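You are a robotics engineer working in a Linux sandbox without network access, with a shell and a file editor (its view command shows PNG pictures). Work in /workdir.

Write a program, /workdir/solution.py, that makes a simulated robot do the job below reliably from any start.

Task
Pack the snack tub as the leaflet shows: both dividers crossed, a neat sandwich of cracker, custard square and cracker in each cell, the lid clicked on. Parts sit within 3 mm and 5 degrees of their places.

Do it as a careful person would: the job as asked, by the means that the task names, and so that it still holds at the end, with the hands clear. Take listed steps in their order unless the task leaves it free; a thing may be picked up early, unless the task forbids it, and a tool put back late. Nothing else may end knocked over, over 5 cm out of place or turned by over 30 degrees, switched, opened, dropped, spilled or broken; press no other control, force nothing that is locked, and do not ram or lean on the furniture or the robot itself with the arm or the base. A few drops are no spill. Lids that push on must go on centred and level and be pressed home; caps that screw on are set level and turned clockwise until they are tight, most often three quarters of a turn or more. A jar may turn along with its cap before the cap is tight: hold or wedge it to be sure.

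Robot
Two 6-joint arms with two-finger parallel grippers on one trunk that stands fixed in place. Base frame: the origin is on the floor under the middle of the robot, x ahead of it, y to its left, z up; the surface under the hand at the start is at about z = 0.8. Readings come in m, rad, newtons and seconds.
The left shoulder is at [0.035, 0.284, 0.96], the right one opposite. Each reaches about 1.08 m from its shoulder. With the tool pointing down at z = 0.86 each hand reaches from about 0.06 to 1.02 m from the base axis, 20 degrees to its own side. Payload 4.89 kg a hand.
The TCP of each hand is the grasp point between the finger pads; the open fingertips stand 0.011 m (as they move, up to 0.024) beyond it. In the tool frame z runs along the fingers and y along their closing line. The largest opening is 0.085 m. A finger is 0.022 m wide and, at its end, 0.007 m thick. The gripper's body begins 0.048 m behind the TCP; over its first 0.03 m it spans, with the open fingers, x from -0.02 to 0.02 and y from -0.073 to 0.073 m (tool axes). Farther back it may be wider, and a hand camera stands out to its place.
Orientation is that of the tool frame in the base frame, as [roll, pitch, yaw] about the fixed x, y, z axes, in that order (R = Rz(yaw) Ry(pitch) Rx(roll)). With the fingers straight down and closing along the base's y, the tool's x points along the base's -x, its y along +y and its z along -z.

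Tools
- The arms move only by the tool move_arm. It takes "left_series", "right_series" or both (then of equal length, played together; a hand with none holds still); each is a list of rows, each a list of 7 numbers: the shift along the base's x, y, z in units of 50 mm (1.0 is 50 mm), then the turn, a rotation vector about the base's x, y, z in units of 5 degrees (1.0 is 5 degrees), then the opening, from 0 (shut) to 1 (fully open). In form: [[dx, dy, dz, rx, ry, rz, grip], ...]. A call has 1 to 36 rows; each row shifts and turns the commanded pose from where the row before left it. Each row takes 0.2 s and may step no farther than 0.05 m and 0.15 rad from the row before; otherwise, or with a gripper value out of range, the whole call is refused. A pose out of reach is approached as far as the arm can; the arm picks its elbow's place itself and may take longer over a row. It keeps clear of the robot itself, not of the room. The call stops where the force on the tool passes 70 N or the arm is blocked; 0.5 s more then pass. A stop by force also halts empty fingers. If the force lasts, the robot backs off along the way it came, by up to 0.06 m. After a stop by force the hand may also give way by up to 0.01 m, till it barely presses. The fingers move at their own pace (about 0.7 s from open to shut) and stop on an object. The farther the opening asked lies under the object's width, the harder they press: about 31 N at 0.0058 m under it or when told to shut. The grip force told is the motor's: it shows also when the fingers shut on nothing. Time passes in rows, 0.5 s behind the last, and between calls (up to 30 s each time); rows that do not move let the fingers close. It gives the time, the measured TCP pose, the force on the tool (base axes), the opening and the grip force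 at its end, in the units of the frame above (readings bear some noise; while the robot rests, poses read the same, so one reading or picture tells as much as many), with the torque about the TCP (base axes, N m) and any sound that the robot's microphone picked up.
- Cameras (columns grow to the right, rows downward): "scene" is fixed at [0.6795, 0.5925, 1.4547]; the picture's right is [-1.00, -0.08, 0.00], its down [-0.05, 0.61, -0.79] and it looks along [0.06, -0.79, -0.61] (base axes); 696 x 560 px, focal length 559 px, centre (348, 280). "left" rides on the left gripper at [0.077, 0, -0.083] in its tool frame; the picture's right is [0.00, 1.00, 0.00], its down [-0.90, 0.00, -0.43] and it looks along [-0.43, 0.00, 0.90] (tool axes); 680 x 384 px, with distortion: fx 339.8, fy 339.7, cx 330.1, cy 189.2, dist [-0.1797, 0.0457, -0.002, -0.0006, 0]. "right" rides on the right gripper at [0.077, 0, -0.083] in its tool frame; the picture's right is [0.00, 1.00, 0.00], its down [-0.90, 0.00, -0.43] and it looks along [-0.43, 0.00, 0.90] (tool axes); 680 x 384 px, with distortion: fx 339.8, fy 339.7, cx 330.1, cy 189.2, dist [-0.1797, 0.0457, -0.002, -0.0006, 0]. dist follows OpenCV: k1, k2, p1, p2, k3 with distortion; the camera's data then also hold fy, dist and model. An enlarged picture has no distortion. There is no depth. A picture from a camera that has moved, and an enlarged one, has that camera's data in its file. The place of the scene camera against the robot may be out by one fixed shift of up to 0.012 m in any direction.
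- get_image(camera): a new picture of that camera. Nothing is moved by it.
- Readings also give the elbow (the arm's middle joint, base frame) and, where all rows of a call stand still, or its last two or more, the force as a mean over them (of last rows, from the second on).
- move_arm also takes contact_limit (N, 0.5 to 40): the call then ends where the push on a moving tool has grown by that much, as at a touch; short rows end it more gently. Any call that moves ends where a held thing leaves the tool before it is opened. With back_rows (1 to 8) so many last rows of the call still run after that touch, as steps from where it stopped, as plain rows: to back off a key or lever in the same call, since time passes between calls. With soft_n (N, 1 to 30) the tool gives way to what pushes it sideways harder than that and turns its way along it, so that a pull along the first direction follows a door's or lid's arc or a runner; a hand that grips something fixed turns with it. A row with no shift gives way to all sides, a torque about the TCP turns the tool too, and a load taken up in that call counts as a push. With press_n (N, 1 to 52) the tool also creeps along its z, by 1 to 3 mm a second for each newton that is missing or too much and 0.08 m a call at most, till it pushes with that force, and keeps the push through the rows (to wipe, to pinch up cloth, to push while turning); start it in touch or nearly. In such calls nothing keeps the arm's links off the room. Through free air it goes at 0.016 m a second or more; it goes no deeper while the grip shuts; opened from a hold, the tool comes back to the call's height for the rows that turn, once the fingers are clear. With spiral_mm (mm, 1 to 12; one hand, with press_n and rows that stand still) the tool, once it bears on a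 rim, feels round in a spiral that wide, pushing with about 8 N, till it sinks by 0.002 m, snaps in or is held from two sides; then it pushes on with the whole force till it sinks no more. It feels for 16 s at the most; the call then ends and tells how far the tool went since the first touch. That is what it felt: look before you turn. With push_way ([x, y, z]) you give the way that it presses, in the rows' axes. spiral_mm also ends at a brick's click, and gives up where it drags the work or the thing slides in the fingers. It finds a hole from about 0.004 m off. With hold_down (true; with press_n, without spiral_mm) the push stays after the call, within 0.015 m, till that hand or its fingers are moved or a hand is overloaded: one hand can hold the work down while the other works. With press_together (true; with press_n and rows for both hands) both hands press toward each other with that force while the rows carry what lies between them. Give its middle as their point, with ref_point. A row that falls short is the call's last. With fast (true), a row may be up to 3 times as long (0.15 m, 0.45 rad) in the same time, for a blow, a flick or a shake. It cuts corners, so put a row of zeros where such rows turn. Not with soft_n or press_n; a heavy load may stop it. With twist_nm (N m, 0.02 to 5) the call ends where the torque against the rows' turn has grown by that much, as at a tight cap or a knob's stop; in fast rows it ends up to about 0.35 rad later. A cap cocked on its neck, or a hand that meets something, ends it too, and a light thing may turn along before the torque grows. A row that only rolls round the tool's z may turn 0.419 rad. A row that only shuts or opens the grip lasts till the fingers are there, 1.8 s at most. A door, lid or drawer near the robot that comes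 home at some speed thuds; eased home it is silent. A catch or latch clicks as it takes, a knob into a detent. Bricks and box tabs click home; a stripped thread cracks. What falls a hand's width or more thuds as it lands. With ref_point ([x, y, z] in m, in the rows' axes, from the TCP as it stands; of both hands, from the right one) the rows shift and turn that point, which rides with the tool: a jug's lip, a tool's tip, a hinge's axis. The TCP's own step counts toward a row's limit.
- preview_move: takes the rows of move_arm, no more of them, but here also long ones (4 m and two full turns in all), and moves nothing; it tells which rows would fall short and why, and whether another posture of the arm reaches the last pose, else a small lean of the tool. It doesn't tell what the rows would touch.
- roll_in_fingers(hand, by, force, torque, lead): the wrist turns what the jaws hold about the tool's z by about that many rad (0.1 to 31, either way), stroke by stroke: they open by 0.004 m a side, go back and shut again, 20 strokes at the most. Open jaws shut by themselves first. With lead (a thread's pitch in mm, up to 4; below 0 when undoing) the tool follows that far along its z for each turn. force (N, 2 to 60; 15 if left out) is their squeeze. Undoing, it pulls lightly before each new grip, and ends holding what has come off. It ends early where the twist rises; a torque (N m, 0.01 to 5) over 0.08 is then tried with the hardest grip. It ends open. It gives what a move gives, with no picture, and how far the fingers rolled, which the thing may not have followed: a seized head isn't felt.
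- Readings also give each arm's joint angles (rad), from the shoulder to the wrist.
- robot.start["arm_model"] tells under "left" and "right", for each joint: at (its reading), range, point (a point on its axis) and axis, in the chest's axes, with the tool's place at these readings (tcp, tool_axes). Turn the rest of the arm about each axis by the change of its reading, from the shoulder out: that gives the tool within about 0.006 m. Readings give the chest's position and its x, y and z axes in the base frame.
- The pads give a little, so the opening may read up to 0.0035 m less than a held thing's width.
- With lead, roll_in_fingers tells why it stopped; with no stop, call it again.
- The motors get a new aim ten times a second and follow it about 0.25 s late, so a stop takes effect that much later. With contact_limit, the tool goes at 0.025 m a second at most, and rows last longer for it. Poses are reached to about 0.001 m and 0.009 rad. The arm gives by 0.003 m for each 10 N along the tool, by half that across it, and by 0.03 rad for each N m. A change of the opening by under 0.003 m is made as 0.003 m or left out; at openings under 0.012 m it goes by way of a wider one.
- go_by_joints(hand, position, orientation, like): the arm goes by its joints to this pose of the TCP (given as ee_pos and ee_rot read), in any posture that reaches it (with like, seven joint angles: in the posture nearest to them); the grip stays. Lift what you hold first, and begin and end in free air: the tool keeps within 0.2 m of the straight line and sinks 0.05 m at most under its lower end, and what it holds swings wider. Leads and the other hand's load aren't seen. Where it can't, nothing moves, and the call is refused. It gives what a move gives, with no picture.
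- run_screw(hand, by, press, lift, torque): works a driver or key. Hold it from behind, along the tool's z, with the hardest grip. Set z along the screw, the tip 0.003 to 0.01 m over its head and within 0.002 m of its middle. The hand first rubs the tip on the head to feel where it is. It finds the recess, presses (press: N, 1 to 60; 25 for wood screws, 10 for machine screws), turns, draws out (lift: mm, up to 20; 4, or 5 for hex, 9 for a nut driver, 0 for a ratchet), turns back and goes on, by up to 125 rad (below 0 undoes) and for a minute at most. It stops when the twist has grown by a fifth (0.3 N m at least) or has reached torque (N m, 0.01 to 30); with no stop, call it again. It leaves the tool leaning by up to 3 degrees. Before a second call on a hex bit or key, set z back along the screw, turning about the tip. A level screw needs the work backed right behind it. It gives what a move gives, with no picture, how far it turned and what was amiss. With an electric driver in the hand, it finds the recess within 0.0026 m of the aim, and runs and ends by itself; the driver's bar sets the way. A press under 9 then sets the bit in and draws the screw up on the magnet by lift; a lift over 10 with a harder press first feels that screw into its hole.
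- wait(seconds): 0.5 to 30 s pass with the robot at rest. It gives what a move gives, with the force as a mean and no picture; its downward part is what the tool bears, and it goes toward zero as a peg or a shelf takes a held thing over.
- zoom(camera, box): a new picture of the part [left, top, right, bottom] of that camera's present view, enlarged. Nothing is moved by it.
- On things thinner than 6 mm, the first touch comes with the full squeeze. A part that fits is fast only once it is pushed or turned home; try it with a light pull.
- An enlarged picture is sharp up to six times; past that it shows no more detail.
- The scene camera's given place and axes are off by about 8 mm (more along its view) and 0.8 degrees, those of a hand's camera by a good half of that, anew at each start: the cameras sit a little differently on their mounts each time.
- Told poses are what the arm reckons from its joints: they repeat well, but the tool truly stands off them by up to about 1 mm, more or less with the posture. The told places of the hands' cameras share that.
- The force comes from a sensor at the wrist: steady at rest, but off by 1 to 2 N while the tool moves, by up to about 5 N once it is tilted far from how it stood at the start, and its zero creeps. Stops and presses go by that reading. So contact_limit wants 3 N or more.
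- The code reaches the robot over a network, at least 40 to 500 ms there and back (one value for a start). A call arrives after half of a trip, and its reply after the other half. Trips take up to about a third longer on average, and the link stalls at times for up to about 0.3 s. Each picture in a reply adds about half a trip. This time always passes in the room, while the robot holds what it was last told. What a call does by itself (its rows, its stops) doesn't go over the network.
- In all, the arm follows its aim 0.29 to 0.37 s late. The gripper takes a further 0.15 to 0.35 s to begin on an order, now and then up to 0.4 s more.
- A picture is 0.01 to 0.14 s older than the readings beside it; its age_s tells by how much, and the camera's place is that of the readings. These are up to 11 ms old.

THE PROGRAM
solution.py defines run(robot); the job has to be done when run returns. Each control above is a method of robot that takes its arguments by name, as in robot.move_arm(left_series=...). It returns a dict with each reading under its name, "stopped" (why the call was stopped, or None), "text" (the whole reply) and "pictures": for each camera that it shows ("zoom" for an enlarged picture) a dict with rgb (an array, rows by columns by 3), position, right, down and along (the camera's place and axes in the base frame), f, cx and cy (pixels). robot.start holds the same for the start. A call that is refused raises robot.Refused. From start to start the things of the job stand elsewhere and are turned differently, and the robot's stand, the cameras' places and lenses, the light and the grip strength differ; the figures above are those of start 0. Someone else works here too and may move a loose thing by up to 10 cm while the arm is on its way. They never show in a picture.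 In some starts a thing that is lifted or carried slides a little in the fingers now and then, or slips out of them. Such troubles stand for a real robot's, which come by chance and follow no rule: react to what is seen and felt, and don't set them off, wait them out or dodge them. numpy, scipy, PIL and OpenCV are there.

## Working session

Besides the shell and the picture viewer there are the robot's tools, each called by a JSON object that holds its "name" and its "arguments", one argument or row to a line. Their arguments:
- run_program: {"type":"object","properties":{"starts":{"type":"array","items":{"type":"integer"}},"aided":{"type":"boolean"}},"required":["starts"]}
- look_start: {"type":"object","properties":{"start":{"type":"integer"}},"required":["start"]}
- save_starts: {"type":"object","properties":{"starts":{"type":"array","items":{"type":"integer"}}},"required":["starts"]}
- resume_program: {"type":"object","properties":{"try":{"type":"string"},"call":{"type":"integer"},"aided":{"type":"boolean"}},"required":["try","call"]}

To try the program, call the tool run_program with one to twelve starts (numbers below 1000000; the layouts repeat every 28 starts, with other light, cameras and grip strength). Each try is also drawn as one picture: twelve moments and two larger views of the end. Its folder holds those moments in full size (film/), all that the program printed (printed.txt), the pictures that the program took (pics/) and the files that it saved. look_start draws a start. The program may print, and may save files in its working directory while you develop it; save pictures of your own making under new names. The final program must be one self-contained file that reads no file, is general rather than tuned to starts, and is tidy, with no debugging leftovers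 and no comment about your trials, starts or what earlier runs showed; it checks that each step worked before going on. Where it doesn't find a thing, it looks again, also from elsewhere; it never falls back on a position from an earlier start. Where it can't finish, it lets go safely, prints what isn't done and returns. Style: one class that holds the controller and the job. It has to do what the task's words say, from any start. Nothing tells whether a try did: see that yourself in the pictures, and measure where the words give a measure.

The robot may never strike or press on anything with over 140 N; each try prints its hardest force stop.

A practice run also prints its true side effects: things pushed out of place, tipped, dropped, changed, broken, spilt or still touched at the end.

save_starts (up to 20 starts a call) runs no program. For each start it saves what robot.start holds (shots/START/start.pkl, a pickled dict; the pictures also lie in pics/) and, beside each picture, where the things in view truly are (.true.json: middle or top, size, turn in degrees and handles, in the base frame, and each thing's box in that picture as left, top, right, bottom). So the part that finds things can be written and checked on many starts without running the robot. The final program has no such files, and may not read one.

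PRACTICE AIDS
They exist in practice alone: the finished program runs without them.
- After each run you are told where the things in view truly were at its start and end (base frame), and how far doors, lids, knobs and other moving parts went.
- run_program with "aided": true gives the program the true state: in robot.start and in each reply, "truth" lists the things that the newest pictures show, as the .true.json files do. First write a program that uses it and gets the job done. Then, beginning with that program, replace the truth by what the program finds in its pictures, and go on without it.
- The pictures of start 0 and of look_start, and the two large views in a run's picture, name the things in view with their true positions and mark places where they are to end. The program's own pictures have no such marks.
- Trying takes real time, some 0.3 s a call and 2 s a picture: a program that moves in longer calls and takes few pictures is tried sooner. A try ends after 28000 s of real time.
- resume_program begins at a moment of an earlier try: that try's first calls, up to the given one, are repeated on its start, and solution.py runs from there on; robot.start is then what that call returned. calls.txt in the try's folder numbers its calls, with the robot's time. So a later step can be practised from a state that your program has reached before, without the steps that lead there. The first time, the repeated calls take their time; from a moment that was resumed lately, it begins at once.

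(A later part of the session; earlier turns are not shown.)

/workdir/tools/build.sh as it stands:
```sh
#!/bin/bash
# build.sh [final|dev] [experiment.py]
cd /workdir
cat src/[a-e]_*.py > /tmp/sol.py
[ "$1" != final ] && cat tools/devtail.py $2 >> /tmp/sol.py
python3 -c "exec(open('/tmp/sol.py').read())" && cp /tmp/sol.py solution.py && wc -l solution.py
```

```bash
cd /workdir; sed -n 1,480p src/e_job.py
```

```text
# ---------------------------------------------------------------- the robot

PARTS = (TUB, LID, CRACKER, CUSTARD, LONG, SHORT, *FALLEN.values())
BENCH = (np.array([0.45, -0.80]), np.array([1.08, 0.45]))
PARKED = {"right": (0.46, -0.50, 1.08), "left": (0.46, 0.50, 1.08)}
OVERVIEW = {"right": [(0.62, -0.10, 0), (0.82, -0.12, 12), (0.82, -0.45, 12), (0.60, -0.45, 0)],
            "left": [(0.62, 0.15, 0), (0.82, 0.15, 12)]}
# Yaw, lean, distance and roll of each view, and how far aside it aims.
CALIBRATION_VIEWS = [(0, -25, 0.20, 0, 0), (0, -20, 0.24, 0, 0.12), (0, -20, 0.24, 0, -0.12), (0, 0, 0.24, 0, 0),
                     (80, -10, 0.22, 0, 0), (40, -15, 0.30, 15, 0), (0, 15, 0.30, 0, 0), (-40, -15, 0.30, -15, 0),
                     (-80, -10, 0.22, 0, 0)]
STEEP_VIEWS = [(80, -15), (70, -8), (50, 0), (25, 0), (25, 10), (25, 20)]
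SLANTED_VIEWS = [(100, 10), (80, 10), (60, 10), (40, 15)]
MEETING = pose_of([0.76, 0.0, 0.93], turn("ZY", [-45, 20]))
STEP_BACK = pose_of([0, 0, -0.06])
TRAVEL_Z = 0.885
STEEPEST_TOOL = 45.0
ATTEMPTS = 12
NUDGE_OPENING = 0.03
WRIST_SENSOR = 0.15
TOUCH_FORCE, TOUCH_TORQUE = 2.0, 0.07
NUDGES = [(reach * x, reach * y, reach * y) for reach in (0.001, 0.002, 0.003)
          for x, y in ((0, 1), (0, -1), (1, 0), (-1, 0), (1, 1), (-1, -1), (1, -1), (-1, 1))]


class SnackPacker:
    """The arms' controller and the packing job.

    All poses are kept as the hand cameras see them. A LookupError means that a thing is not
    where or as it was thought to be and is answered by looking again; a RuntimeError ends the job.
    """

    def __init__(self, robot):
        self.robot, self.reply = robot, robot.start
        self.hands = {name: SimpleNamespace(tool=self.told_pose(name), opening=MAX_OPENING, load=None,
                                            seat=None, rise=0.0, white=np.ones(3, np.float32))
                      for name in ARM_BASE}
        self.known = {kind.name: [] for kind in PARTS}
        self.fixtures = {}
        self.tub_views = []
        self.packed = []
        self.failed_grasps = []
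        self.farthest = np.inf
        self.stray = None
        self.clicked = False

    # ------------------------------------------------------------ moving

    def told_pose(self, hand):
        rotation = Rotation.from_euler("xyz", self.reply[hand + "_ee_rot"]).as_matrix()
        return pose_of(self.reply[hand + "_ee_pos"], rotation)

    def tool(self, hand):
        """Where the tool stands: as the last picture told it, and moved by the rows since."""
        return self.hands[hand].tool

    def play(self, hand, rows, **options):
        """Plays rows of shifts and turns; True if they ran to their end."""
        arm = self.hands[hand]
        for first in range(0, len(rows), 36):
            batch = np.array(rows[first:first + 36])
            series = np.column_stack([batch[:, :3] / 0.05, np.degrees(batch[:, 3:]) / 5,
                                      np.full(len(batch), arm.opening / MAX_OPENING)])
            self.reply = self.robot.move_arm(**{hand + "_series": series.tolist()}, **options)
            if self.reply["stopped"]:
                arm.tool = shifted(self.told_pose(hand), arm.rise * UP)
                return False
            for row in batch:
                arm.tool = twisted(arm.tool, row)
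        return True

    def glide(self, hand, *poses, step=0.04, **options):
        """Runs the tool along straight lines through the poses, in whole steps of the arm's
        resolution; True if it arrived."""
        rows, at = [], self.tool(hand)
        for goal in poses:
            start, twist = at, np.round(twist_between(at, goal) / RESOLUTION) * RESOLUTION
            count = max(np.linalg.norm(twist[:3]) / step, np.linalg.norm(twist[3:]) / min(0.13, 5 * step), 1)
            for share in np.linspace(0, 1, int(np.ceil(count)) + 1)[1:]:
                next_pose = drawn_in(hand, twisted(start, share * twist))
                rows.append(twist_between(at, next_pose))
                at = next_pose
        return self.play(hand, rows + [np.zeros(6)], **options)

    def move(self, hand, *poses, **options):
        if not self.glide(hand, *poses, **options):
            raise LookupError("the arm was stopped: " + str(self.reply["stopped"]))
        load = self.hands[hand].load
        if load and not self.holds(hand):
            raise LookupError(f"the {load.kind.name} slipped out of the fingers")

    def holds(self, hand):
        """Whether the fingers press on something; pads that bounce are given time to settle."""
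        for _ in range(3):
            if self.reply[hand + "_gripper_force"] > 0.7 and self.reply[hand + "_gripper_width"] > 0.001:
                return True
            self.reply = self.robot.wait(seconds=0.5)
        return False

    def travel(self, hand, goal, height=TRAVEL_Z, **options):
        """Goes up, over and down; wide turns are made nearer to the robot and never through its back."""
        start = self.tool(hand)
        if gap(start, goal) < 0.01 and abs(tool_yaw(goal) - tool_yaw(start)) < 10:
            return self.move(hand, goal, **options)
        way = [shifted(pose, UP * max(height - pose[2, 3], 0.0)) for pose in (start, goal)]
        swing = tool_yaw(goal) - tool_yaw(start)
        if abs(swing) > 100:
            way.insert(1, pose_of((way[0][:3, 3] + way[1][:3, 3]) / 2 - [0.05, 0, 0], turn("z", swing / 2) @ start[:3, :3]))
        return self.move(hand, *way, goal, **options)

    def set_opening(self, hand, opening):
        """Moves the fingers alone and gives the opening that they came to."""
        self.hands[hand].opening = opening
        for _ in range(3):
            if self.play(hand, [np.zeros(6)]):
                break
        return self.reply[hand + "_gripper_width"]

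    def lift_clear(self, hand, height=TRAVEL_Z, step=0.008):
        self.move(hand, shifted(self.tool(hand), max(height - self.tool(hand)[2, 3], 0.0) * UP), step=step)

    def park(self, hand):
        self.travel(hand, pose_of(PARKED[hand], tool_rotation(0)), 1.05)

    def take_turn(self, hand):
        """Clears the other arm out of this one's way."""
        other = HELPER if hand == PACKER else PACKER
        if np.linalg.norm(self.tool(other)[:3, 3] - PARKED[other]) > 0.02:
            self.park(other)

    # ------------------------------------------------------------ seeing

    def look(self, hand):
        """A new view from the hand. It also renews the pose of the tool and of what it holds."""
        arm = self.hands[hand]
        picture = self.robot.get_image(camera=hand)["pictures"][hand]
        view = make_view(picture, np.eye(4) if arm.seat is None else arm.seat, arm.rise)
        view.rgb /= arm.white
        view.screens = [(kind, tub @ place) for kind, place in self.packed[:2] for tub in self.known[TUB.name]]
        arm.tool = view.told @ inverse(CAMERA)
        hide_fingers(view, arm.tool, self.reply[hand + "_gripper_width"], 16 if arm.seat is None else 5)
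        if arm.load:
            self.measure_load(view, arm.tool, arm.load)
        return view

    def measure_load(self, view, tool, load):
        """Fits the held part: first as the pads must have set it, then as it may have slid in them."""
        kind, pose = load.kind, tool @ load.pose
        if kind.thin or kind is TUB:
            fit = fit_pose([view], kind, pose, freedom(y=0.002, yaw=0.02))
            pose = fit.pose if fit.support > 0.8 else pose
        elif kind is LID:
            fit = fit_pose([view], kind, pose, freedom(0.001, 0.003, pitch=0.03, yaw=0.02))
            slid = fit_pose([view], kind, pose, freedom(0.001, 0.01, 0.005, 0.1, 0.03, 0.02), (0, 0.008, 0.01))
            pose = slid.pose if slid.strength > fit.strength + 0.05 else fit.pose
        else:
            fit = fit_pose([view], on_any_ground(kind), pose, freedom(x=0.003))
            along = fit_pose([view], on_any_ground(kind), pose, freedom(x=0.01), (0.008, 0, 0))
            down = fit_pose([view], on_any_ground(kind), shifted(pose, -0.005 * UP), freedom(z=0.01), (0, 0, 0.006))
            if along.merit > fit.merit + 0.12:
                fit = along
            if down.merit > fit.merit + 0.07 and (pose - down.pose)[2, 3] > 0.0018:
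                fit = down
            if fit is down or fit is along: print("   slid?", kind.name, ((inverse(pose) @ fit.pose)[:3, 3] * 1e3).round(1), round(fit.strength, 2))
            pose = fit.pose if fit.strength > 0.2 else pose
        load.pose = inverse(tool) @ pose
        hide_part(view, kind, pose)

    def look_round(self, hand, target, distance, slanted=False):
        """Two views of a point from opposite sides, as steep as the arm's reach allows, or three slanted ones."""
        heading = np.degrees(np.arctan2(*(target - ARM_BASE[hand])[1::-1]))
        if not self.hands[hand].load:
            self.hands[hand].opening = MAX_OPENING
        for swing, lean in SLANTED_VIEWS if slanted else STEEP_VIEWS:
            poses = [viewpoint(target, np.clip(heading + side * swing, -120, 120), lean, distance)
                     for side in (-1, 1) + (0,) * slanted]
            if all(gap(pose, drawn_in(hand, pose)) < 0.015 for pose in poses):
                break
        views = []
        for pose in sorted(poses, key=lambda pose: abs(tool_yaw(pose) - tool_yaw(self.tool(hand)))):
            self.travel(hand, pose)
            views.append(self.look(hand))
        return views

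    def scan(self, hand, count=None, yaw=0.0):
        self.take_turn(hand)
        self.hands[hand].opening = MAX_OPENING
        views = []
        for x, y, lean in OVERVIEW[hand][:count]:
            self.travel(hand, pose_of([x, y, 1.08], tool_rotation(yaw, lean)))
            views.append(self.look(hand))
        return views

    def calibrate(self, hand):
        """Finds the camera's white point and seat, and the table's height, from views of the crackers."""
        arm = self.hands[hand]
        for count, yaw in ((2, 0), (None, 30), (None, -30)):
            arm.white = np.ones(3, np.float32)
            views = self.scan(hand, count, yaw)
            arm.white = table_colour(views)
            for view in views:
                view.rgb /= arm.white
            crackers = [pose[:3, 3] for _, pose in propose(views, CRACKER, CRACKER.top, *BENCH, least=0.5)]
            if len(crackers) < 4:
                continue
            middle = np.mean(sorted(crackers, key=lambda spot: np.linalg.norm(spot - ARM_BASE[hand]))[:4], 0)
            middle[2] = CRACKER.top
            close = []
            for yaw, lean, distance, roll, aside in CALIBRATION_VIEWS:
                self.travel(hand, viewpoint(middle + [0, aside, 0], yaw, lean, distance, roll))
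                close.append(self.look(hand))
            solved = solve_seat(close + views, middle)
            heights = solved.points[abs(solved.points[:, 2] - CRACKER.top) < 0.006, 2] if solved else []
            if len(heights) > 15:
                arm.seat, arm.rise = solved.seat, CRACKER.top - np.median(heights)
                return
        raise RuntimeError(f"the {hand} camera could not be calibrated")

    def survey(self, attempt):
        """Looks over the whole bench, from another side at each attempt, and lists what lies on it."""
        for hand, arm in self.hands.items():
            if arm.seat is None:
                self.calibrate(hand)
        yaw = (0, 30, -30)[attempt % 3]
        views = self.scan(HELPER, yaw=yaw) + self.scan(PACKER, yaw=yaw)
        self.notice(views, TUB, *BENCH)
        for view in views:
            hide_part(view, TUB, self.tub, 4)
        self.known.update({kind.name: [] for kind in PARTS[1:]})
        for kind in (LID, CRACKER, CUSTARD):
            self.notice(views, kind, *BENCH)
        for kind in filter(self.count_left, (LONG, SHORT)):
            stands = [at[:2, 3] for at in self.fixture(STAND) + self.known[LONG.name]]
            if not (stands and self.notice(views, kind, stands[0] - 0.1, stands[0] + 0.1) or self.notice(views, kind, *BENCH)):
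                self.notice(views, FALLEN[kind.name], *BENCH)
        self.find_fixtures(views)
        self.farthest = min(self.farthest, max(pose[0, 3] for _, pose in self.obstacles(None, None)) + 0.11)

    def fixture(self, kind):
        return [pose for other, pose in self.fixtures.values() if other is kind]

    def find_fixtures(self, views):
        """The board by its colour; the rack and the stand by what they carry."""
        def box_round(kind, points):
            (x, y), size, yaw = cv2.minAreaRect(np.float32(points))
            self.fixtures[kind.name] = kind, flat_pose(x, y, TABLE_Z + kind.size[2] / 2, yaw + 90 * (size[1] > size[0]))

        grid = plane_grid(*BENCH, 0.002, BOARD.top)
        blue = (mosaic(views, [likeness(view, BOARD) for view in views], grid)[0] > 0.6).astype(np.uint8)
        blue = cv2.morphologyEx(blue, cv2.MORPH_OPEN, np.ones((3, 3)))
        count, labels, stats, _ = cv2.connectedComponentsWithStats(cv2.dilate(blue, np.ones((15, 15))))
        if count > 1:
            largest = labels == 1 + stats[1:, cv2.CC_STAT_AREA].argmax()
            box_round(BOARD, grid[largest & (blue > 0)][:, :2])
        racked = [pose for pose in self.known[CRACKER.name] if abs(pose[2, 3] - CRACKER.top + 0.003) < 0.007]
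        if len(racked) > 6 and not self.fixture(RACK):
            box_round(RACK, np.concatenate([footprint(CRACKER, pose) for pose in racked]))
        dividers = [footprint(kind, pose) for kind in (LONG, SHORT) for pose in self.known[kind.name]]
        if dividers and not self.fixture(STAND):
            box_round(STAND, np.concatenate(dividers))

    def packed_poses(self, kind):
        return [self.tub @ place for other, place in self.packed if other is kind]

    def count_left(self, kind):
        return kind.count - len(self.packed_poses(kind))

    def notice(self, views, kind, low, high):
        """Renews the list of loose parts of one kind from what the views show of an area."""
        def is_packed(pose):
            return any(gap(pose, at) < 0.015 and pose[2, 3] < at[2, 3] + 0.0025 for at in self.packed_poses(kind))

        def should_show(pose):
            inside = (pose[:2, 3] > low + 0.01).all() and (pose[:2, 3] < high - 0.01).all()
            return inside and any(in_sight(view, kind, pose) > 0.9 for view in views)

        left = self.count_left(kind)
        last = self.tub if kind is TUB and self.known[TUB.name] else None
        found = [pose for pose in detect(views, kind, low, high, last)
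                 if pose[0, 3] < self.farthest and (kind.period > 90.0 or not is_packed(pose))][:left]
        unseen = [pose for pose in self.known[kind.name]
                  if (kind is TUB or not should_show(pose)) and all(gap(pose, other) > 0.04 for other in found)]
        if found and last is not None:
            found = [min(turns_of(found[0], 180), key=lambda pose: abs(wrap(yaw_of(pose) - yaw_of(last))))]
        self.known[kind.name] = (found + unseen)[:left]
        return found

    def locate(self, hand, kind, guess):
        """Measures the part nearest to a guessed pose from close views; looks farther if need be."""
        near = 0.19 if kind.size[0] < 0.1 else 0.24
        for distance in (near, near, 0.33, near):
            target = guess[:3, 3]
            views = self.look_round(hand, target, distance)
            if kind.thin:
                for view in views:
                    hide_part(view, TUB, self.tub, 4)
            found = self.notice(views, kind, target[:2] - 0.13, target[:2] + 0.13)
            pose = min(found, key=lambda pose: gap(pose, guess), default=None)
            there = pose is not None and gap(pose, guess) < 0.03
            if kind is not TUB and not kind.thin and not (there and fit_pose(views, kind, pose, freedom()).support > 0.85):
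                views += self.look_round(hand, target, near + 0.05, slanted=True)
                fallen = self.find_fallen(views, kind, guess, pose if there else None)
                if fallen is not None:
                    return fallen, views
            if there and distance == near:
                if kind is TUB:
                    self.tub_views = views
                return pose, views
            guess = guess if pose is None else pose
        raise LookupError(f"no {kind.name} is where one was seen")

    def find_fallen(self, views, kind, guess, doubtful):
        """The pose of a part that lies aslant near the guess, if it fits better than a doubtful one."""
        others = [pose for pose in self.known[kind.name] if pose is not doubtful and pose is not guess]
        solids = self.solids(kind, guess)
        alike = [(kind, pose) for pose in others] + [(other, at) for other, at in solids if kind.plate and other.name in FALLEN]
        alike += [(other, self.tub @ place) for other, place in self.packed[2:][-len(CELLS):] if other is kind]
        fit = search_fallen(views, kind, guess[:3, 3], solids, alike)
        print("  fallen?", kind.name, fit and (fit.pose[:3, 3].round(4), round(tilt_of(fit.pose)), round(fit.support, 2)))
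        least = max(0.0 if doubtful is None else fit_loose(views, kind, doubtful).support, 0.75 if kind.plate else 0.6)
        if not fit or fit.support < least or fit.pose[0, 3] > self.farthest:
            return None
        self.known[kind.name] = ([fit.pose] + others)[:self.count_left(kind)]
        return fit.pose

    @property
    def tub(self):
        if not self.known[TUB.name]:
            raise LookupError("the tub is not in sight")
        return self.known[TUB.name][0]

    def track_tub(self, hand, view):
        """Checks the tub in a view and finds it anew if it was moved. True if it stayed."""
        fit = fit_pose([view], TUB, self.tub, freedom(0.001, 0.001, yaw=0.01))
        if fit.support > 0.6 and gap(fit.pose, self.tub) < 0.0015:
            self.known[TUB.name] = [fit_pose(self.tub_views + [view], TUB, self.tub, LEVEL).pose]
            return True
        self.locate(hand, TUB, self.tub)
        return False

    def obstacles(self, kind, pose):
        """All that stands on the table, except the part at that pose."""
        loose = [(other, at) for other in PARTS for at in self.known[other.name] if other is not kind or gap(at, pose) > 0.01]
        return loose + list(self.fixtures.values())

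    def solids(self, kind, pose):
        """The table and the boxes that make up the obstacles near a part."""
        boxes = [(piece, at @ place) for other, at in self.obstacles(kind, pose)
                 for piece, place in PIECES.get(other.name, [(other, np.eye(4))])]
        boxes += [(other, self.tub @ place) for other, place in self.packed]
        return [TABLE] + [(other, at) for other, at in boxes if gap(at, pose) < 0.15 + other.size[0] / 2 + kind.size[0] / 2]

    # ------------------------------------------------------------ handling

    def choose_grasp(self, hand, kind, pose, goal, rough=False):
        """The best grasp that reaches both the part and its goal, with the part's turn for it."""
        solids = self.solids(kind, pose)
        beside = standing_beside(kind, pose, solids)
        least, choice = np.inf, None
        for hold in sorted(grasps(kind, rough), key=lambda hold: hold.cost):
            if hold.cost > least:
                break
            ends = [end @ hold.tool for end in turns_of(goal, 180) if reaches(hand, self.hover(kind, end) @ hold.tool)]
            if not ends or rough and min(clearance(end, hold.ready, self.solids(kind, goal)) for end in ends) < -0.001:
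                continue
            for start in turns_of(pose, kind.period):
                tool = start @ hold.tool
                if not reaches(hand, shifted(tool, 0.012 * UP)) or tilt_of(tool) > STEEPEST_TOOL:
                    continue
                if min(clearance(tool, opening, solids) for opening in (hold.ready, hold.width)) < -0.0005:
                    continue
                cost = hold.cost + min(abs(tool_yaw(end) - tool_yaw(tool)) for end in ends) / 200
                cost += 600 * max(0.005 - clearance(tool, hold.ready, beside), 0.0) + max(tilt_of(tool) - 20, 0) / 10
                cost += 2 * sum((abs(twist_between(tool, failed)) < [0.004] * 3 + [0.12] * 3).all() for failed in self.failed_grasps)
                if kind.thin:
                    cost += 0.6 * (tool[:2, 0] @ (self.tub - pose)[:2, 3] < 0)
                if cost < least:
                    least, choice = cost, (start, hold)
        return choice

    def hover(self, kind, goal):
        """Where a part waits over its goal: clear of the rim if that goal is in the tub."""
        if kind is not TUB and flat_gap(kind, goal, TUB, self.tub) < 0:
            return over_rim(kind, goal)
        return shifted(goal, 0.008 * UP)

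    def grip(self, hand, kind, hold):
        """Closes on a part. Soft food is closed on from near by, and no harder than it takes to hold it."""
        for squeeze in hold.squeezes:
            if kind is CUSTARD:
                self.set_opening(hand, squeeze + 0.0032)
            forces = []
            for _ in range(3):
                width = self.set_opening(hand, squeeze)
                forces.append(self.reply[hand + "_gripper_force"])
            if np.mean(forces[1:]) > 1.4:
                break
        if abs(width - hold.width + 0.001) > 0.004 or not self.holds(hand):
            raise LookupError(f"the fingers closed to {width * 1000:.0f} mm on the {kind.name}")

    def pick(self, hand, kind, views, pose, hold):
        """Takes a measured part, checking on the way down that it is still there."""
        arm = self.hands[hand]
        arm.opening = hold.ready
        self.failed_grasps.append(pose @ hold.tool)
        self.stray = self.stray if kind is TUB else pose
        for height in (0.035, 0.006 + kind.size[2] / 2 if kind.period == 90.0 else 0.020):
            tool = pose @ hold.tool @ pose_of([0, 0, -height])
            if height > 0.03:
                self.travel(hand, tool, max(TRAVEL_Z, top_of(kind, pose) + 0.045))
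            else:
                self.move(hand, tool, step=0.005, contact_limit=4)
            view = self.look(hand)
            if fit_pose([view], kind, pose, freedom(0.003, 0.003, yaw=0.03)).support < 0.55:
                raise LookupError(f"the {kind.name} has moved")
            views = views + [view]
            pose = (fit_pose(views, kind, pose, LEVEL) if kind.thin or kind is TUB else fit_loose(views, kind, pose)).pose
        tool = pose @ hold.tool
        self.move(hand, tool @ pose_of([0, 0, -height]))
        if not self.glide(hand, tool, step=0.003, contact_limit=5) and (inverse(self.tool(hand)) @ tool)[2, 3] > 0.0035:
            raise LookupError(f"the fingers met something on their way to the {kind.name}")
        if kind.plate:
            self.sink(hand, 0.006)
        self.grip(hand, kind, hold)
        centred = inverse(hold.tool)
        centred[[0, 2], 3] = (inverse(self.tool(hand)) @ pose)[[0, 2], 3]
        arm.load = SimpleNamespace(kind=kind, pose=centred, hold=hold, origin=pose)
        if kind is not TUB:
            self.known[kind.name] = [other for other in self.known[kind.name] if gap(other, pose) > 0.02]
        self.move(hand, shifted(self.tool(hand), (0.006 if kind is TUB else 0.014) * UP), step=0.005)
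        self.failed_grasps.pop()
        self.look(hand)

    def tool_for(self, hand, goal):
        """The tool pose that sets the held part at the goal, or at its half turn if that is handier."""
        load, yaw = self.hands[hand].load, tool_yaw(self.tool(hand))
        tools = [end @ inverse(load.pose) for end in turns_of(goal, 180)]
        rise = self.hover(load.kind, goal)[:3, 3] - goal[:3, 3]

        def cost(tool):
            excess = max(span(hand, tool[:3, 3] + rise, tool[:3, :3]) - LONGEST_SPAN, 0.0)
            return abs(tool_yaw(tool) - yaw) + 1e5 * excess + 1e4 * (abs(tool_yaw(tool)) > WIDEST_YAW + 5)

        return min(tools, key=cost)

    def carry(self, hand, goal):
        """Brings the held part over its goal, no higher than what is in its way asks."""
        load = self.hands[hand].load
        kind = load.kind
        end = shifted(self.tool_for(hand, goal), (self.hover(kind, goal) - goal)[:3, 3])
        legs = [shifted(end, shift) for shift in way_in(kind, self.tool(hand) @ load.pose, goal, self.tub)]
        for leg in legs + [end]:
            tool = self.tool(hand)
            start, swing = tool @ load.pose, tool_yaw(leg) - tool_yaw(tool)
            way = [flat_pose(*(start + share * (leg @ load.pose - start))[:3, 3], yaw_of(start) + share * swing)
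                   for share in np.linspace(0, 1, 12)]
            tops = [top_of(other, at) for other, at in self.obstacles(kind, start)
                    if any(flat_gap(kind, pose, other, at) < (0.004 if kind is TUB else 0.03) for pose in way)]
            margin = 0.006 if kind is TUB else 0.021 if kind.thin else 0.012
            height = max(tops + [TABLE_Z]) + margin + tool[2, 3] - underside(kind, start)
            if leg is not end or kind.thin:
                leg = shifted(leg, (max(height, tool[2, 3]) - leg[2, 3]) * UP)
            self.travel(hand, leg, height, step=0.025)

    def line_up(self, hand, place):
        """Holds the part over its place in the tub till a view shows the two in line."""
        load = self.hands[hand].load
        for attempt in range(8):
            view = self.look(hand)
            if not self.track_tub(hand, view):
                self.carry(hand, self.tub @ place)
                continue
            if load.kind.thin:
                load.pose = load.pose @ pose_of([end_offset(view, load.kind, self.tool(hand) @ load.pose), 0, 0])
            goal = self.tub @ place
            tool = shifted(self.tool_for(hand, goal), (self.hover(load.kind, goal) - goal)[:3, 3])
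            miss = abs(twist_between(self.tool(hand), tool) / RESOLUTION)
            if np.delete(miss, 2).max() < 0.6 + 0.1 * attempt and miss[2] < 2:
```

```bash
cd /workdir; sed -n 481,960p src/e_job.py
```

```text
                return
            self.move(hand, tool, step=0.005)
        raise LookupError(f"the {load.kind.name} doesn't come into line with the tub")

    def height_over(self, hand, goal):
        return (self.tool(hand) @ self.hands[hand].load.pose - goal)[2, 3]

    def feel(self, hand, depth=0.0):
        """Goes down that far and rests; gives the upward force and the pitching torque at the wrist."""
        if not self.play(hand, [np.array([0, 0, -depth, 0, 0, 0])] + [np.zeros(6)] * 4):
            raise LookupError("the arm was stopped: " + str(self.reply["stopped"]))
        axes = self.tool(hand)[:3, :3]
        force, torque = self.reply[hand + "_wrist_force"] @ axes, self.reply[hand + "_torque"] @ axes
        return np.array([self.reply[hand + "_mean force"][2], torque[1] + WRIST_SENSOR * force[0]])

    def sink(self, hand, depth, force_limit=TOUCH_FORCE, torque_limit=np.inf):
        """Feels its way down by millimetres, that far at most. Once the held part comes to bear,
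        it stops and gives the rise in force and torque; else it gives None."""
        free = [self.feel(hand), self.feel(hand)]
        for _ in range(round(depth / RESOLUTION[2])):
            for down in (RESOLUTION[2], 0.0):
                felt = self.feel(hand, down)
                force, torque = felt - np.median(free, 0)
                if force < force_limit and abs(torque) < torque_limit:
                    free.append(felt)
                    break
            else:
                return force, torque
        return None

    def work_in(self, hand, goal, low_enough):
        """Lowers the held part toward its goal; True if it got low enough. Where it catches, it is
        lifted a little and set over. The torque tells which end of a divider has caught."""
        load = self.hands[hand].load
        half, thin = load.kind.size[0] / 2, load.kind.thin
        goal = self.tool_for(hand, goal) @ load.pose
        aim, misses, nudges = np.zeros(3), {1: [], -1: []}, iter(np.diff([(0, 0, 0)] + NUDGES, axis=0))
        for _ in NUDGES:
            depth = self.height_over(hand, goal) - low_enough + (0.002 if thin else 0.009)
            bearing = self.sink(hand, depth, torque_limit=TOUCH_TORQUE if thin else np.inf)
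            height = self.height_over(hand, goal)
            if bearing is None or height < low_enough:
                return True
            force, torque = bearing
            ends = (1, -1) if abs(torque) < 0.03 * force else (-1,) if torque > 0 else (1,)
            print("  caught at", round(height, 4), round(force, 1), round(torque, 3), (aim * 1e3).round(1))
            if thin and abs(height - RIB_HEIGHT) < 0.004:
                for end in ends:
                    misses[end].append(apply(inverse(goal) @ self.tool(hand) @ load.pose, [end * half, 0, 0])[1])
                    aim[end] = next_offset(misses[end])
            elif thin and height > RIB_HEIGHT and len(ends) == 1:
                aim[0] -= 0.0005 * ends[0]
            else:
                aim += next(nudges)
            aside = flat_pose(aim[0], (aim[1] + aim[-1]) / 2, height + 0.003, np.degrees((aim[1] - aim[-1]) / (2 * half)))
            lifted = shifted(self.tool(hand), 0.003 * UP)
            self.move(hand, lifted, lifted, goal @ aside @ inverse(load.pose), step=0.001)
        return False

    def let_go(self, hand, opening):
        """Opens the fingers, and notes where the part that they held was last."""
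        arm = self.hands[hand]
        if arm.load and arm.load.kind is not TUB:
            x, y, z = (self.tool(hand) @ arm.load.pose)[:3, 3]
            self.stray = flat_pose(x, y, min(z, TABLE_Z + 0.02), 0)
        arm.load = None
        self.set_opening(hand, opening)

    def release(self, hand):
        """Lets go and lifts the fingers straight out."""
        arm = self.hands[hand]
        self.let_go(hand, arm.load.hold.release)
        tool = self.tool(hand)
        self.move(hand, shifted(tool, 0.012 * UP), step=0.004)
        self.move(hand, shifted(tool, max(TRAVEL_Z - tool[2, 3], 0.03) * UP), step=0.012)

    def set_down(self, hand, goal):
        """Puts the held part on the table, the rack or the stand."""
        kind = self.hands[hand].load.kind
        self.carry(hand, goal)
        self.look(hand)
        if kind.thin:
            self.work_in(hand, goal, 0.004)
        self.glide(hand, self.tool_for(hand, goal), step=0.002, contact_limit=4)
        self.release(hand)
        self.known[kind.name] = [goal] + self.known[kind.name][:kind.count - 1]

    def hand_over(self, giver, taker, kind, pose, hold):
        """One hand takes a part from the other, which then backs off."""
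        arm = self.hands[taker]
        arm.opening = hold.ready + 0.01
        self.move(taker, pose @ hold.tool @ STEP_BACK)
        self.move(taker, pose @ hold.tool, step=0.005, contact_limit=5)
        self.grip(taker, kind, hold)
        given, self.hands[giver].load = self.hands[giver].load, None
        arm.load = SimpleNamespace(kind=kind, pose=inverse(hold.tool), hold=hold, origin=given.origin)
        self.set_opening(giver, given.hold.ready)
        self.move(giver, self.tool(giver) @ STEP_BACK, step=0.005)

    def stand_up(self, kind, side):
        """The helper takes a divider that the packer holds by its edges, turns it upright and hands it back."""
        load = self.hands[PACKER].load
        load.origin = flat_pose(*load.origin[:2, 3], underside(load.kind, load.origin) + kind.size[2] / 2, yaw_of(load.origin))
        lying = shifted(self.tool_for(PACKER, MEETING), 0.008 * UP) @ load.pose
        flat = max(turns_of(lying @ side, 180), key=lambda pose: pose[0, 0])
        end = grasp([0.02 - kind.size[0] / 2, 0, 0], 0, 90, kind.size[1], 0.022, (0.0,), 0.022)
        waiting = MEETING @ end.tool @ STEP_BACK
        try:
            self.move(HELPER, waiting, flat @ end.tool @ STEP_BACK)
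            self.carry(PACKER, MEETING)
            self.hand_over(PACKER, HELPER, kind, flat, end)
            self.move(HELPER, MEETING @ end.tool, step=0.015)
            self.hand_over(HELPER, PACKER, kind, MEETING, next(grasps(kind)))
        finally:
            self.let_go(HELPER, end.ready)
            self.move(HELPER, waiting, pose_of(PARKED[HELPER], tool_rotation(0)))

    def press_on(self, hand, kind, pose, start):
        """Brings the half-open fingers down to where a push or a drag of a part starts."""
        self.hands[hand].opening = NUDGE_OPENING
        self.failed_grasps, self.stray = [], pose
        self.travel(hand, shifted(start, (TRAVEL_Z + 0.01 - start[2, 3]) * UP))
        self.move(hand, start, step=0.004, contact_limit=4)

    def drag_clear(self, kind, pose):
        """Drags a fallen divider to where the fingers have room beside it."""
        twist = way_out(kind, pose, self.solids(kind, pose))
        tools = [pose_of([*pose[:2, 3], top_of(kind, pose) + 0.004], tool_rotation(yaw_of(pose) + yaw, lean))
                 @ pose_of([0, 0, -tip_length(NUDGE_OPENING)]) for lean in LEANS for yaw in (90, -90)]
        self.press_on(PACKER, kind, pose, max(tools, key=lambda tool: reaches(PACKER, shifted(tool, 0.04 * UP))))
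        print("Drag clear", (twist[:2] * 1e3).round(), round(np.degrees(twist[5])))
        self.drag(PACKER, twist, 2 * (top_of(kind, pose) - pose[2, 3]) + 0.004)
        self.lift_clear(PACKER)

    def drag(self, hand, twist, depth):
        """Keeps the fingertips pressed lightly on a part, that far down at most, and takes it along."""
        count = int(np.ceil(np.max(abs(twist) / RESOLUTION / [1, 1, 1, 1, 1, 3])))
        free, lowest = self.feel(hand)[0], self.tool(hand)[2, 3] - depth
        for _ in range(count + 1):
            while self.feel(hand)[0] - free < TOUCH_FORCE and self.tool(hand)[2, 3] > lowest:
                self.feel(hand, RESOLUTION[2])
            self.play(hand, [twist / count])
        self.feel(hand)

    def nudge(self, hand, kind, pose):
        """Brings food that lies askew in the tub to the middle of its cell: by its high edge if
        it leans and the fingers get behind that, else by its top. Gives what was dragged along under it."""
        leans = tilt_of(pose) > 10
        downhill = pose[:3, 2] * [1, 1, 0] / np.sin(np.radians(tilt_of(pose))) if leans else np.zeros(3)
        cell = min((self.tub @ place for _, place in STEPS[2:6]), key=lambda at: gap(at, shifted(pose, 0.02 * downhill)))
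        shift, swing = (cell - pose)[:3, 3] * [1, 1, 0], wrap(yaw_of(cell) - yaw_of(pose), kind.period)
        tools = [end @ hold.tool for hold in grasps(kind) for end in turns_of(cell, 180)]
        tool = next((tool for tool in tools if reaches(hand, shifted(tool, 0.04 * UP))), tools[0])
        tool = pose_of([*pose[:2, 3], top_of(kind, pose) + 0.004], turn("z", -swing) @ tool[:3, :3])
        tool = tool @ pose_of([0, 0, -tip_length(NUDGE_OPENING)])
        path = [shifted(tool, -0.0075 * UP - back * downhill) for back in np.arange(0.08, 0, -0.001)]
        behind = next((at for at in path if clearance(at, NUDGE_OPENING, [(kind, pose)]) < 0.004), tool)
        pushes = leans and clearance(behind, NUDGE_OPENING, self.solids(kind, pose)) > 0
        start = behind if pushes else tool
        self.press_on(hand, kind, pose, start)
        print("Nudge", kind.name, pushes, (shift * 1e3).round(1), round(swing), round(tilt_of(pose)))
        if pushes:
            self.glide(hand, shifted(start, (max(shift @ downhill, 0.0) + 0.007) * downhill), step=0.002, contact_limit=4)
        else:
            self.drag(hand, np.array([*shift, 0, 0, np.radians(swing)]), 2 * (top_of(kind, pose) - pose[2, 3]) + 0.003)
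        self.lift_clear(hand)
        return [(other, place) for other, place in self.packed[2:] if gap(self.tub @ place, cell) < 0.01 and not pushes]

    # ------------------------------------------------------------ the job

    def better_spot(self, tub):
        """A free spot, and a grasp to get the tub there, where the arm reaches its cells with less effort."""
        staying = packing_effort(PACKER, tub, np.zeros((1, 3)))[0]
        if self.packed and np.isfinite(staying):
            return None
        obstacles = self.obstacles(TUB, tub)
        ground = cv2.convexHull(np.float32(np.concatenate([footprint(kind, pose) for kind, pose in obstacles + [(TUB, tub)]])))
        shifts = plane_grid((-0.2, -0.2), (0.2, 0.2), 0.005, 0.0).reshape(-1, 3)
        spots = []
        for angle in range(-90, 90, 5):
            turned = tub @ flat_pose(0, 0, 0, angle)
            costs = packing_effort(PACKER, turned, shifts) + 0.7 + 8 * np.linalg.norm(shifts, axis=1) + abs(angle) / 150
            spots += [(cost, turned, shift) for cost, shift in zip(costs, shifts) if np.isfinite(cost)]
        for cost, turned, shift in sorted(spots, key=lambda spot: spot[0]):
            if cost > staying:
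                return None
            goal = shifted(turned, shift)
            if all(cv2.pointPolygonTest(ground, tuple(corner), True) > -0.01 for corner in footprint(TUB, goal)) \
                    and all(flat_gap(TUB, goal, kind, pose) > (0.016 if kind is CUSTARD else 0.008)
                            for kind, pose in obstacles if gap(goal, pose) < 0.13 + kind.size[0]):
                choice = self.choose_grasp(PACKER, TUB, tub, goal)
                if choice:
                    return goal, choice
        if not np.isfinite(staying):
            raise LookupError("the tub can't be brought within reach")
        return None

    def make_tub_reachable(self):
        """Shifts and turns the tub, if need be, so that the arm gets to all its cells."""
        tub, views = self.locate(PACKER, TUB, self.tub)
        spot = self.better_spot(tub)
        if spot:
            goal, choice = spot
            self.pick(PACKER, TUB, views, *choice)
            self.set_down(PACKER, goal)
            self.locate(PACKER, TUB, goal)
        if not self.packed:
            # The far cells come first, so that nothing is carried over a finished layer.
            self.known[TUB.name] = [max(turns_of(self.tub, 180), key=lambda pose: pose[0, 1])]

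    def move_to_rack(self, hand, kind, views, pose):
        """Lays a part that can't go straight to its place on the rack, in the packing arm's reach.
        False if this hand has no way to."""
        others = [(other, at) for other, at in self.obstacles(kind, pose) if other is not RACK]
        height = (RACK.size[2] + kind.size[2]) / 2
        if kind is LID:
            spots = [flat_pose(along, 0, height, 0) for along in (-0.045, 0.045, 0.0)]
        else:
            spots = [flat_pose(x, y, height, 90) for x in SLAT_PLACES[:3] for y in (0.035, -0.035)]
        goals = [max(turns_of(rack, 180), key=lambda at: at[1, 0]) @ spot for rack in self.fixture(RACK) for spot in spots]
        for goal in goals:
            if gap(goal, pose) > 0.01 and all(flat_gap(kind, goal, other, at) > 0.004 for other, at in others):
                choice = self.choose_grasp(hand, kind, pose, goal, rough=True)
                if choice:
                    self.pick(hand, kind, views, *choice)
                    self.set_down(hand, goal)
                    return True
        return False

    def next_guess(self, kind):
        """Where to look for the next part: one that was lost on the way goes first, then the one nearest to the tub."""
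        stray, self.stray = self.stray, None
        if stray is not None:
            for pose in self.known[kind.name]:
                if gap(stray, pose) < 0.02:
                    return pose
            with suppress(LookupError):
                hand = hands_by_distance(stray)[0]
                self.take_turn(hand)
                return self.locate(hand, kind, stray)[0]
        guesses = self.known[kind.name] or [shifted(stand, (self.tub - stand)[:3, 3] / 2) for stand in self.fixture(STAND) if kind.plate]
        if not guesses:
            raise LookupError(f"no {kind.name} is in sight")
        return min(guesses, key=lambda pose: flat_gap(kind, pose, TUB, self.tub))

    def sort_out(self, hand, kind, pose):
        """Nudges food in the tub. If that shifts a stack, the food is taken off and the stack is set right."""
        for under, place in self.nudge(hand, kind, pose)[-1:]:
            pose, views = self.locate(hand, kind, pose)
            if not self.move_to_rack(hand, kind, views, pose):
                raise RuntimeError(f"a {kind.name} is stuck in the tub")
            for _ in range(4):
                tub, views = self.locate(hand, TUB, self.tub)
                pose = fit_loose(views, under, tub @ place, 0.015, 8).pose
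                print("Stack", under.name, ((inverse(tub @ place) @ pose)[:3, 3] * 1e3).round(1))
                if is_at(under, pose, tub @ place, 0.6):
                    break
                self.nudge(hand, under, pose)
            self.stray = None

    def wants_nudge(self, kind, pose, place):
        """Whether food in the tub lies on the floor of its own cell, or has already eluded the fingers."""
        at_home = gap(pose, self.tub @ place) < 0.025 and len(self.packed) < 6
        return at_home or sum(gap(pose, failed) < 0.03 for failed in self.failed_grasps) > 1

    def is_in_stand(self, kind, place):
        """Whether a close look finds the divider in its stand, ready to be taken."""
        self.take_turn(PACKER)
        for guess in self.known[kind.name] or [shifted(stand, 0.014 * UP) for stand in self.fixture(STAND)]:
            with suppress(LookupError):
                pose = self.locate(PACKER, kind, guess)[0]
                if any(self.choose_grasp(hand, kind, pose, self.tub @ place) for hand in ARM_BASE):
                    return True
        self.known[kind.name] = []
        return False

    def fetch_fallen(self, kind, place):
        """Takes up a divider that has fallen: by its faces if it still stands, else by its edges."""
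        fallen = FALLEN[kind.name]
        self.take_turn(PACKER)
        for _ in range(4):
            pose, views = self.locate(PACKER, fallen, self.next_guess(fallen))
            self.known[fallen.name] = []
            top = slot_side(views, fallen, pose) * (1 if kind is LONG else -1)
            standing = pose @ pose_of([0, 0, 0], turn("x", -90 * top))
            print("Fallen", pose[:3, 3].round(4), round(yaw_of(pose)), round(tilt_of(pose)), top, [(t["centre"], t["yaw"], t["tilt"]) for t in self.reply.get("truth") or [] if t["name"] == kind.name])
            choice = standing[2, 2] > 0.7 and self.choose_grasp(PACKER, kind, standing, self.tub @ place)
            if choice:
                return self.pick(PACKER, kind, views, *choice)
            choice = self.choose_grasp(PACKER, fallen, pose, MEETING, rough=True)
            if choice:
                self.pick(PACKER, fallen, views, *choice)
                return self.stand_up(kind, inverse(choice[0]) @ standing)
            self.drag_clear(fallen, pose)
        raise LookupError(f"the fingers can't get at the {fallen.name}")

    def fetch(self, kind, place):
        """Takes a part of this kind with a hand that can bring it to its place, and names that hand.
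        Food that lies askew in the tub may be nudged instead; then no hand is named."""
        if kind.thin and not self.is_in_stand(kind, place):
            self.fetch_fallen(kind, place)
            return PACKER
        for _ in range(3):
            guess = self.next_guess(kind)
            able = [hand for hand in ARM_BASE if self.choose_grasp(hand, kind, guess, self.tub @ place)]
            for hand in able + [hand for hand in hands_by_distance(guess) if hand not in able]:
                self.take_turn(hand)
                if hand == HELPER and hand in able:
                    self.locate(hand, TUB, self.tub)
                guess, views = self.locate(hand, kind, guess)
                choice = (hand == PACKER or hand in able) and self.choose_grasp(hand, kind, guess, self.tub @ place)
                in_tub = kind.period == 90.0 and distance_to(TUB, self.tub, guess[:3, 3]) < 0.005
                if in_tub and self.wants_nudge(kind, guess, place):
                    return self.sort_out(hand, kind, guess)
                if choice:
                    self.pick(hand, kind, views, *choice)
                    return hand
                if not kind.thin and self.move_to_rack(hand, kind, views, guess):
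                    break
                if in_tub:
                    return self.sort_out(hand, kind, guess)
            else:
                break
        raise LookupError(f"the fingers can't get at the {kind.name}")

    def gauge_divider(self, hand, goal):
        """Touches the rim with each end in turn, which shows how the divider hangs in the fingers."""
        load = self.hands[hand].load
        ends = np.array([[way * (load.kind.size[0] / 2 - 0.004), 0, -load.kind.size[2] / 2] for way in (1, -1)])
        level = shifted(self.tool_for(hand, goal), (self.hover(load.kind, goal) - goal)[:3, 3])
        sags, lift = [], 0.016
        for end in ends:
            tool = shifted(level, (level @ load.pose)[:3, 0] * np.sign(end[0]) * 0.008 + lift * UP)
            self.move(hand, shifted(self.tool(hand), (tool - self.tool(hand))[2, 3] * UP), tool, step=0.01)
            if not self.sink(hand, lift + 0.022, 2 * TOUCH_FORCE, TOUCH_TORQUE):
                raise LookupError(f"the {load.kind.name} doesn't meet the rim")
            sags.append(apply(self.tool(hand) @ load.pose, end)[2] - RIM_Z + 0.0003)
            lift = abs(sags[0]) + 0.002
        print("   sags", np.round(sags, 4))
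        self.move(hand, shifted(self.tool(hand), (max(sags) - sags[1] + 0.006) * UP), step=0.01)
        pitch = np.degrees((sags[0] - sags[1]) / (2 * ends[0, 0])) * (np.ptp(sags) > 0.002)
        load.pose = load.pose @ pose_of([0, 0, -np.mean(sags)], turn("y", pitch))

    def insert_divider(self, hand, kind, place):
        """Works the divider into its grooves and pushes it down to the floor."""
        self.carry(hand, self.tub @ place)
        self.gauge_divider(hand, self.tub @ place)
        self.line_up(hand, place)
        goal = self.tub @ place
        if not self.work_in(hand, goal, RIB_HEIGHT - 0.006 if kind is LONG else 0.010):
            raise LookupError(f"the {kind.name} doesn't find its grooves")
        pushed = self.sink(hand, self.height_over(hand, goal) + 0.002, 6.0)
        print("  pushed", pushed, self.height_over(hand, goal))
        if self.height_over(hand, goal) > 0.003:
            raise LookupError(f"the {kind.name} doesn't go down")
        self.release(hand)

    def lay_food(self, hand, kind, place):
        """Lowers the part to its place, but no deeper than the fingers' links clear the rim."""
        self.carry(hand, self.tub @ place)
        self.line_up(hand, place)
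        goal = self.tub @ place
        links = apply(self.tool_for(hand, goal), [[x, 0, tip_length(kind.size[1]) - FINGER_DEPTH] for x in (-0.01, 0.01)])
        end = max(RIM_Z - links[:, 2].min(), 0.0)
        self.move(hand, shifted(self.tool(hand), (0.009 - self.height_over(hand, goal)) * UP), step=0.002, contact_limit=4)
        touched = self.sink(hand, self.height_over(hand, goal) - end)
        print("   touch", touched, round(self.height_over(hand, goal), 4))
        if self.height_over(hand, goal) > max(end + 0.002, 0.004):
            self.stray = goal
            raise LookupError(f"something lies in the {kind.name}'s place")
        self.release(hand)

    def close_lid(self, hand, kind, place):
        """Nests the lid on the rim, presses it home and tries it with a light pull."""
        goal = self.tub @ place
        self.carry(hand, goal)
        for _ in range(2):
            self.look(hand)
            self.move(hand, shifted(self.tool_for(hand, goal), 0.015 * UP), step=0.005)
        bare = self.feel(hand)[0]
        if not self.work_in(hand, goal, 0.005) or self.height_over(hand, goal) < -0.002:
            raise LookupError("the lid doesn't nest on the tub")
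        nested = self.tool(hand)
        for _ in range(20):
            force = self.feel(hand, 0.002)[0] - bare
            if "snap" in str(self.reply.get("heard")) or force > 45:
                break
        print("   pressed", force, self.reply.get("heard"))
        self.move(hand, shifted(nested, 0.002 * UP), step=0.003)
        weight = bare - self.feel(hand)[0]
        print("   weight", weight)
        self.move(hand, shifted(nested, -0.002 * UP), step=0.001)
        if weight < 1.0:
            raise LookupError("the lid hasn't clicked on")
        self.clicked = True
        self.release(hand)

    def sits_right(self, kind, place):
        """Looks into the tub: True if the part is at its place. Else any that lies there is listed as loose."""
        before = self.tub
        self.take_turn(PACKER)
        if kind is LID:
            off = inverse(self.tub @ place) @ self.locate(PACKER, LID, self.tub @ place)[0] if self.clicked else None
            if off is not None: print("Lid off", (off[:3, 3] * 1e3).round(1), round(tilt_of(off), 1))
            return self.clicked and abs(off[2, 3]) < 0.004 and tilt_of(off) < 2
        tub, views = self.locate(PACKER, TUB, self.tub)
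        goal = tub @ place
        if kind.thin:
            fit = fit_pose(views, kind, goal, freedom(y=0.005, z=0.003, pitch=0.03, yaw=0.05))
            found = [fit.pose] if fit.support > 0.6 else []
        else:
            found = self.notice(views, kind, tub[:2, 3] - 0.12, tub[:2, 3] + 0.12)
        for pose in found:
            off = inverse(goal) @ pose
            if gap(pose, goal) < 0.02:
                print(kind.name, place[:2, 3], "off", (off[:3, 3] * 1e3).round(1), round(wrap(yaw_of(off), kind.period), 1),
                      round(tilt_of(off), 1), "tub moved", ((inverse(before) @ self.tub)[:2, 3] * 1e3).round(1))
            if is_at(kind, pose, goal):
                self.stray = None
                self.known[kind.name] = [other for other in self.known[kind.name] if other is not pose]
                return True
        return False

    def empty_hands(self):
        """Puts back what a hand still holds and lifts both hands clear."""
        for hand, arm in self.hands.items():
            if arm.load and self.holds(hand):
                self.lift_clear(hand, TRAVEL_Z + 0.015, 0.004)
                self.set_down(hand, arm.load.origin)
            else:
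                self.let_go(hand, min(self.reply[hand + "_gripper_width"] + 0.004 * self.holds(hand), MAX_OPENING))
                self.lift_clear(hand)

    def pack(self, kind, place):
        """One step of the leaflet, tried again till the part is seen to sit right."""
        put = self.insert_divider if kind.thin else self.close_lid if kind is LID else self.lay_food
        for attempt in range(ATTEMPTS):
            try:
                if attempt or not self.packed:
                    self.empty_hands()
                    self.survey(attempt)
                    self.make_tub_reachable()
                if attempt and self.sits_right(kind, place):
                    return
                hand = self.fetch(kind, place)
                if hand:
                    put(hand, kind, place)
                if self.sits_right(kind, place):
                    return
                print(f"Looking again: the {kind.name} doesn't sit right.")
            except LookupError as trouble:
                print(f"Looking again: {trouble}.")
        raise RuntimeError(f"the {kind.name} could not be put in its place")

    def give_up(self, reason):
        """Lets go safely and tells what is left to do."""
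        for step in (self.empty_hands, self.empty_hands, lambda: self.park(PACKER)):
            with suppress(LookupError, self.robot.Refused):
                step()
        left = ", ".join(kind.name for kind, _ in STEPS[len(self.packed):])
        print(f"Stopped: {reason}. Not packed: {left or 'nothing'}.")

    def run(self):
        try:
            for kind, place in STEPS:
                self.pack(kind, place)
                self.packed.append((kind, place))
            self.park(PACKER)
        except (RuntimeError, LookupError, self.robot.Refused) as reason:
            self.give_up(reason)
        else:
            print("The tub is packed and its lid is on.")


def run(robot):
    SnackPacker(robot).run()
```

```bash
cd /workdir/tools; cat x_fall.py; cat devtail.py; sed '1s/.*/FALL=dict(times=2,seed=2,near=0.3); ATTEMPTS=6/' x_fall.py > /tmp/x.py; ./build.sh dev /tmp/x.py
```

```text
FALL=dict(times=3,seed=0,near=0.4)
def experiment(robot):
    """both dividers, each let fall on purpose a few times somewhere along its way"""
    global STEPS
    P=SnackPacker(robot); rng=np.random.default_rng(int(abs(robot.start['right_ee_pos'][0])*1e5)+FALL['seed']); play=P.play; S=SimpleNamespace(n={},left=None)
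    carry=P.carry
    def staged(hand,goal):
        load=P.hands[hand].load
        if load.kind.thin and flat_gap(load.kind,goal,TUB,P.tub)<0 and S.n.get(load.kind.name,0)<FALL['times']:
            S.n[load.kind.name]=S.n.get(load.kind.name,0)+1
            if P.tool(hand)[2,3]>0.95:
                home=S.home[load.kind.name]; S.left=None
                P.travel(hand,shifted(P.tool_for(hand,home),0.05*UP),0.9)
            else: S.home={**getattr(S,'home',{}),load.kind.name:load.origin} if load.kind.name not in getattr(S,'home',{}) else S.home
            far=gap(P.tool(hand)@load.pose,goal); S.goal=goal
            S.left=rng.uniform(0.004,min(0.14,far)) if rng.random()<FALL['near'] else rng.uniform(min(0.1,far),far*1.15)
        try: carry(hand,goal)
        finally: S.left=None
    def dropping(hand,rows,**o):
        arm=P.hands[hand]
        if S.left is not None and arm.load:
            at=arm.tool
            for k,row in enumerate(rows):
                at=twisted(at,row)
                if gap(at@arm.load.pose,S.goal)<S.left:
                    share=rng.random(); play(hand,list(rows[:k])+[row*share],**o); arm.opening=0.03
                    play(hand,[row*0.3]*2); play(hand,[np.zeros(6)]); S.left=None
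                    print('DROP',arm.load.kind.name,(apply(inverse(P.tub),(arm.tool@arm.load.pose)[:3,3])*1e3).round())
                    raise LookupError('staged')
        return play(hand,rows,**o)
    P.carry=staged; P.play=dropping
    for kind,place in STEPS[:2]:
        try: P.pack(kind,place)
        except RuntimeError as e: print('Gave up',e); return
        P.packed.append((kind,place))


# ---- development harness ----
import pickle as _pk, traceback as _tb, time as _time
_LOG = []
_print0, _OUT = print, []
def print(*a, **k):
    line = ' '.join(map(str, a)); _OUT.append('%d %s' % (len(_LOG) - 1, line))
    if line[:1].isupper() or line.startswith('  File') or globals().get('LOUD'): _print0(len(_LOG) - 1, line.replace('the commanded pose is now the measured one', '')[:150])
class _Recorder:
    def __init__(self, robot):
        self._r, self.start, self.Refused = robot, robot.start, robot.Refused
        _LOG.append(dict(call='start', args={}, reply=robot.start, notes=[]))
    def __getattr__(self, name):
        fn = getattr(self._r, name)
        def call(**kw):
            reply = fn(**kw)
            import sys
            f, st = sys._getframe(1), []
            while f:
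                if 'self' in f.f_locals and f.f_code.co_name not in ('call', 'play', 'glide', 'wrapped'): st.append(f.f_code.co_name)
                f = f.f_back
            _LOG.append(dict(call=name, args=kw, reply=reply, stack=st[::-1], notes=[]))
            return reply
        return call
_fit0, _view0 = fit_pose, make_view
def make_view(*a, **k):
    v = _view0(*a, **k); v.index = len(_LOG) - 1; return v
def fit_pose(views, kind, pose, freedom, shift=0.0, swing=0.0):
    import sys
    r = _fit0(views, kind, pose, freedom, shift, swing)
    if _LOG: _LOG[-1]['notes'].append(dict(by=sys._getframe(1).f_code.co_name, kind=kind.name, views=[v.index for v in views], prior=pose, freedom=freedom, shift=shift, swing=swing, pose=r.pose, support=r.support, seen=r.seen, strength=r.strength, growth=(r.strength - r.merit) / 100))
    return r
_look0 = SnackPacker.look
def _look(self, hand):
    n = len(_LOG); arm = self.hands[hand]
    try: return _look0(self, hand)
    finally:
        if len(_LOG) > n: _LOG[n]['state'] = dict(seat=arm.seat, rise=arm.rise, white=arm.white, width=self.reply[hand + '_gripper_width'], load=None if not arm.load else (arm.load.kind.name, arm.load.pose, arm.load.hold.tool), known={k: list(v) for k, v in self.known.items()}, fixtures=[(k.name, p) for k, p in self.fixtures.values()])
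SnackPacker.look = _look
_run0 = run
def run(robot):
    try:
        (globals().get('experiment') or _run0)(_Recorder(robot))
    except Exception:
        _print0(*[l for l in _tb.format_exc().splitlines() if l.startswith("  File") or not l.startswith(" ")][-3:], sep="\n")
    finally:
        open('out.txt', 'w').write('\n'.join(_OUT) + '\n')
        with open('log.pkl', 'wb') as f: _pk.dump(_LOG, f)
1943 solution.py
```

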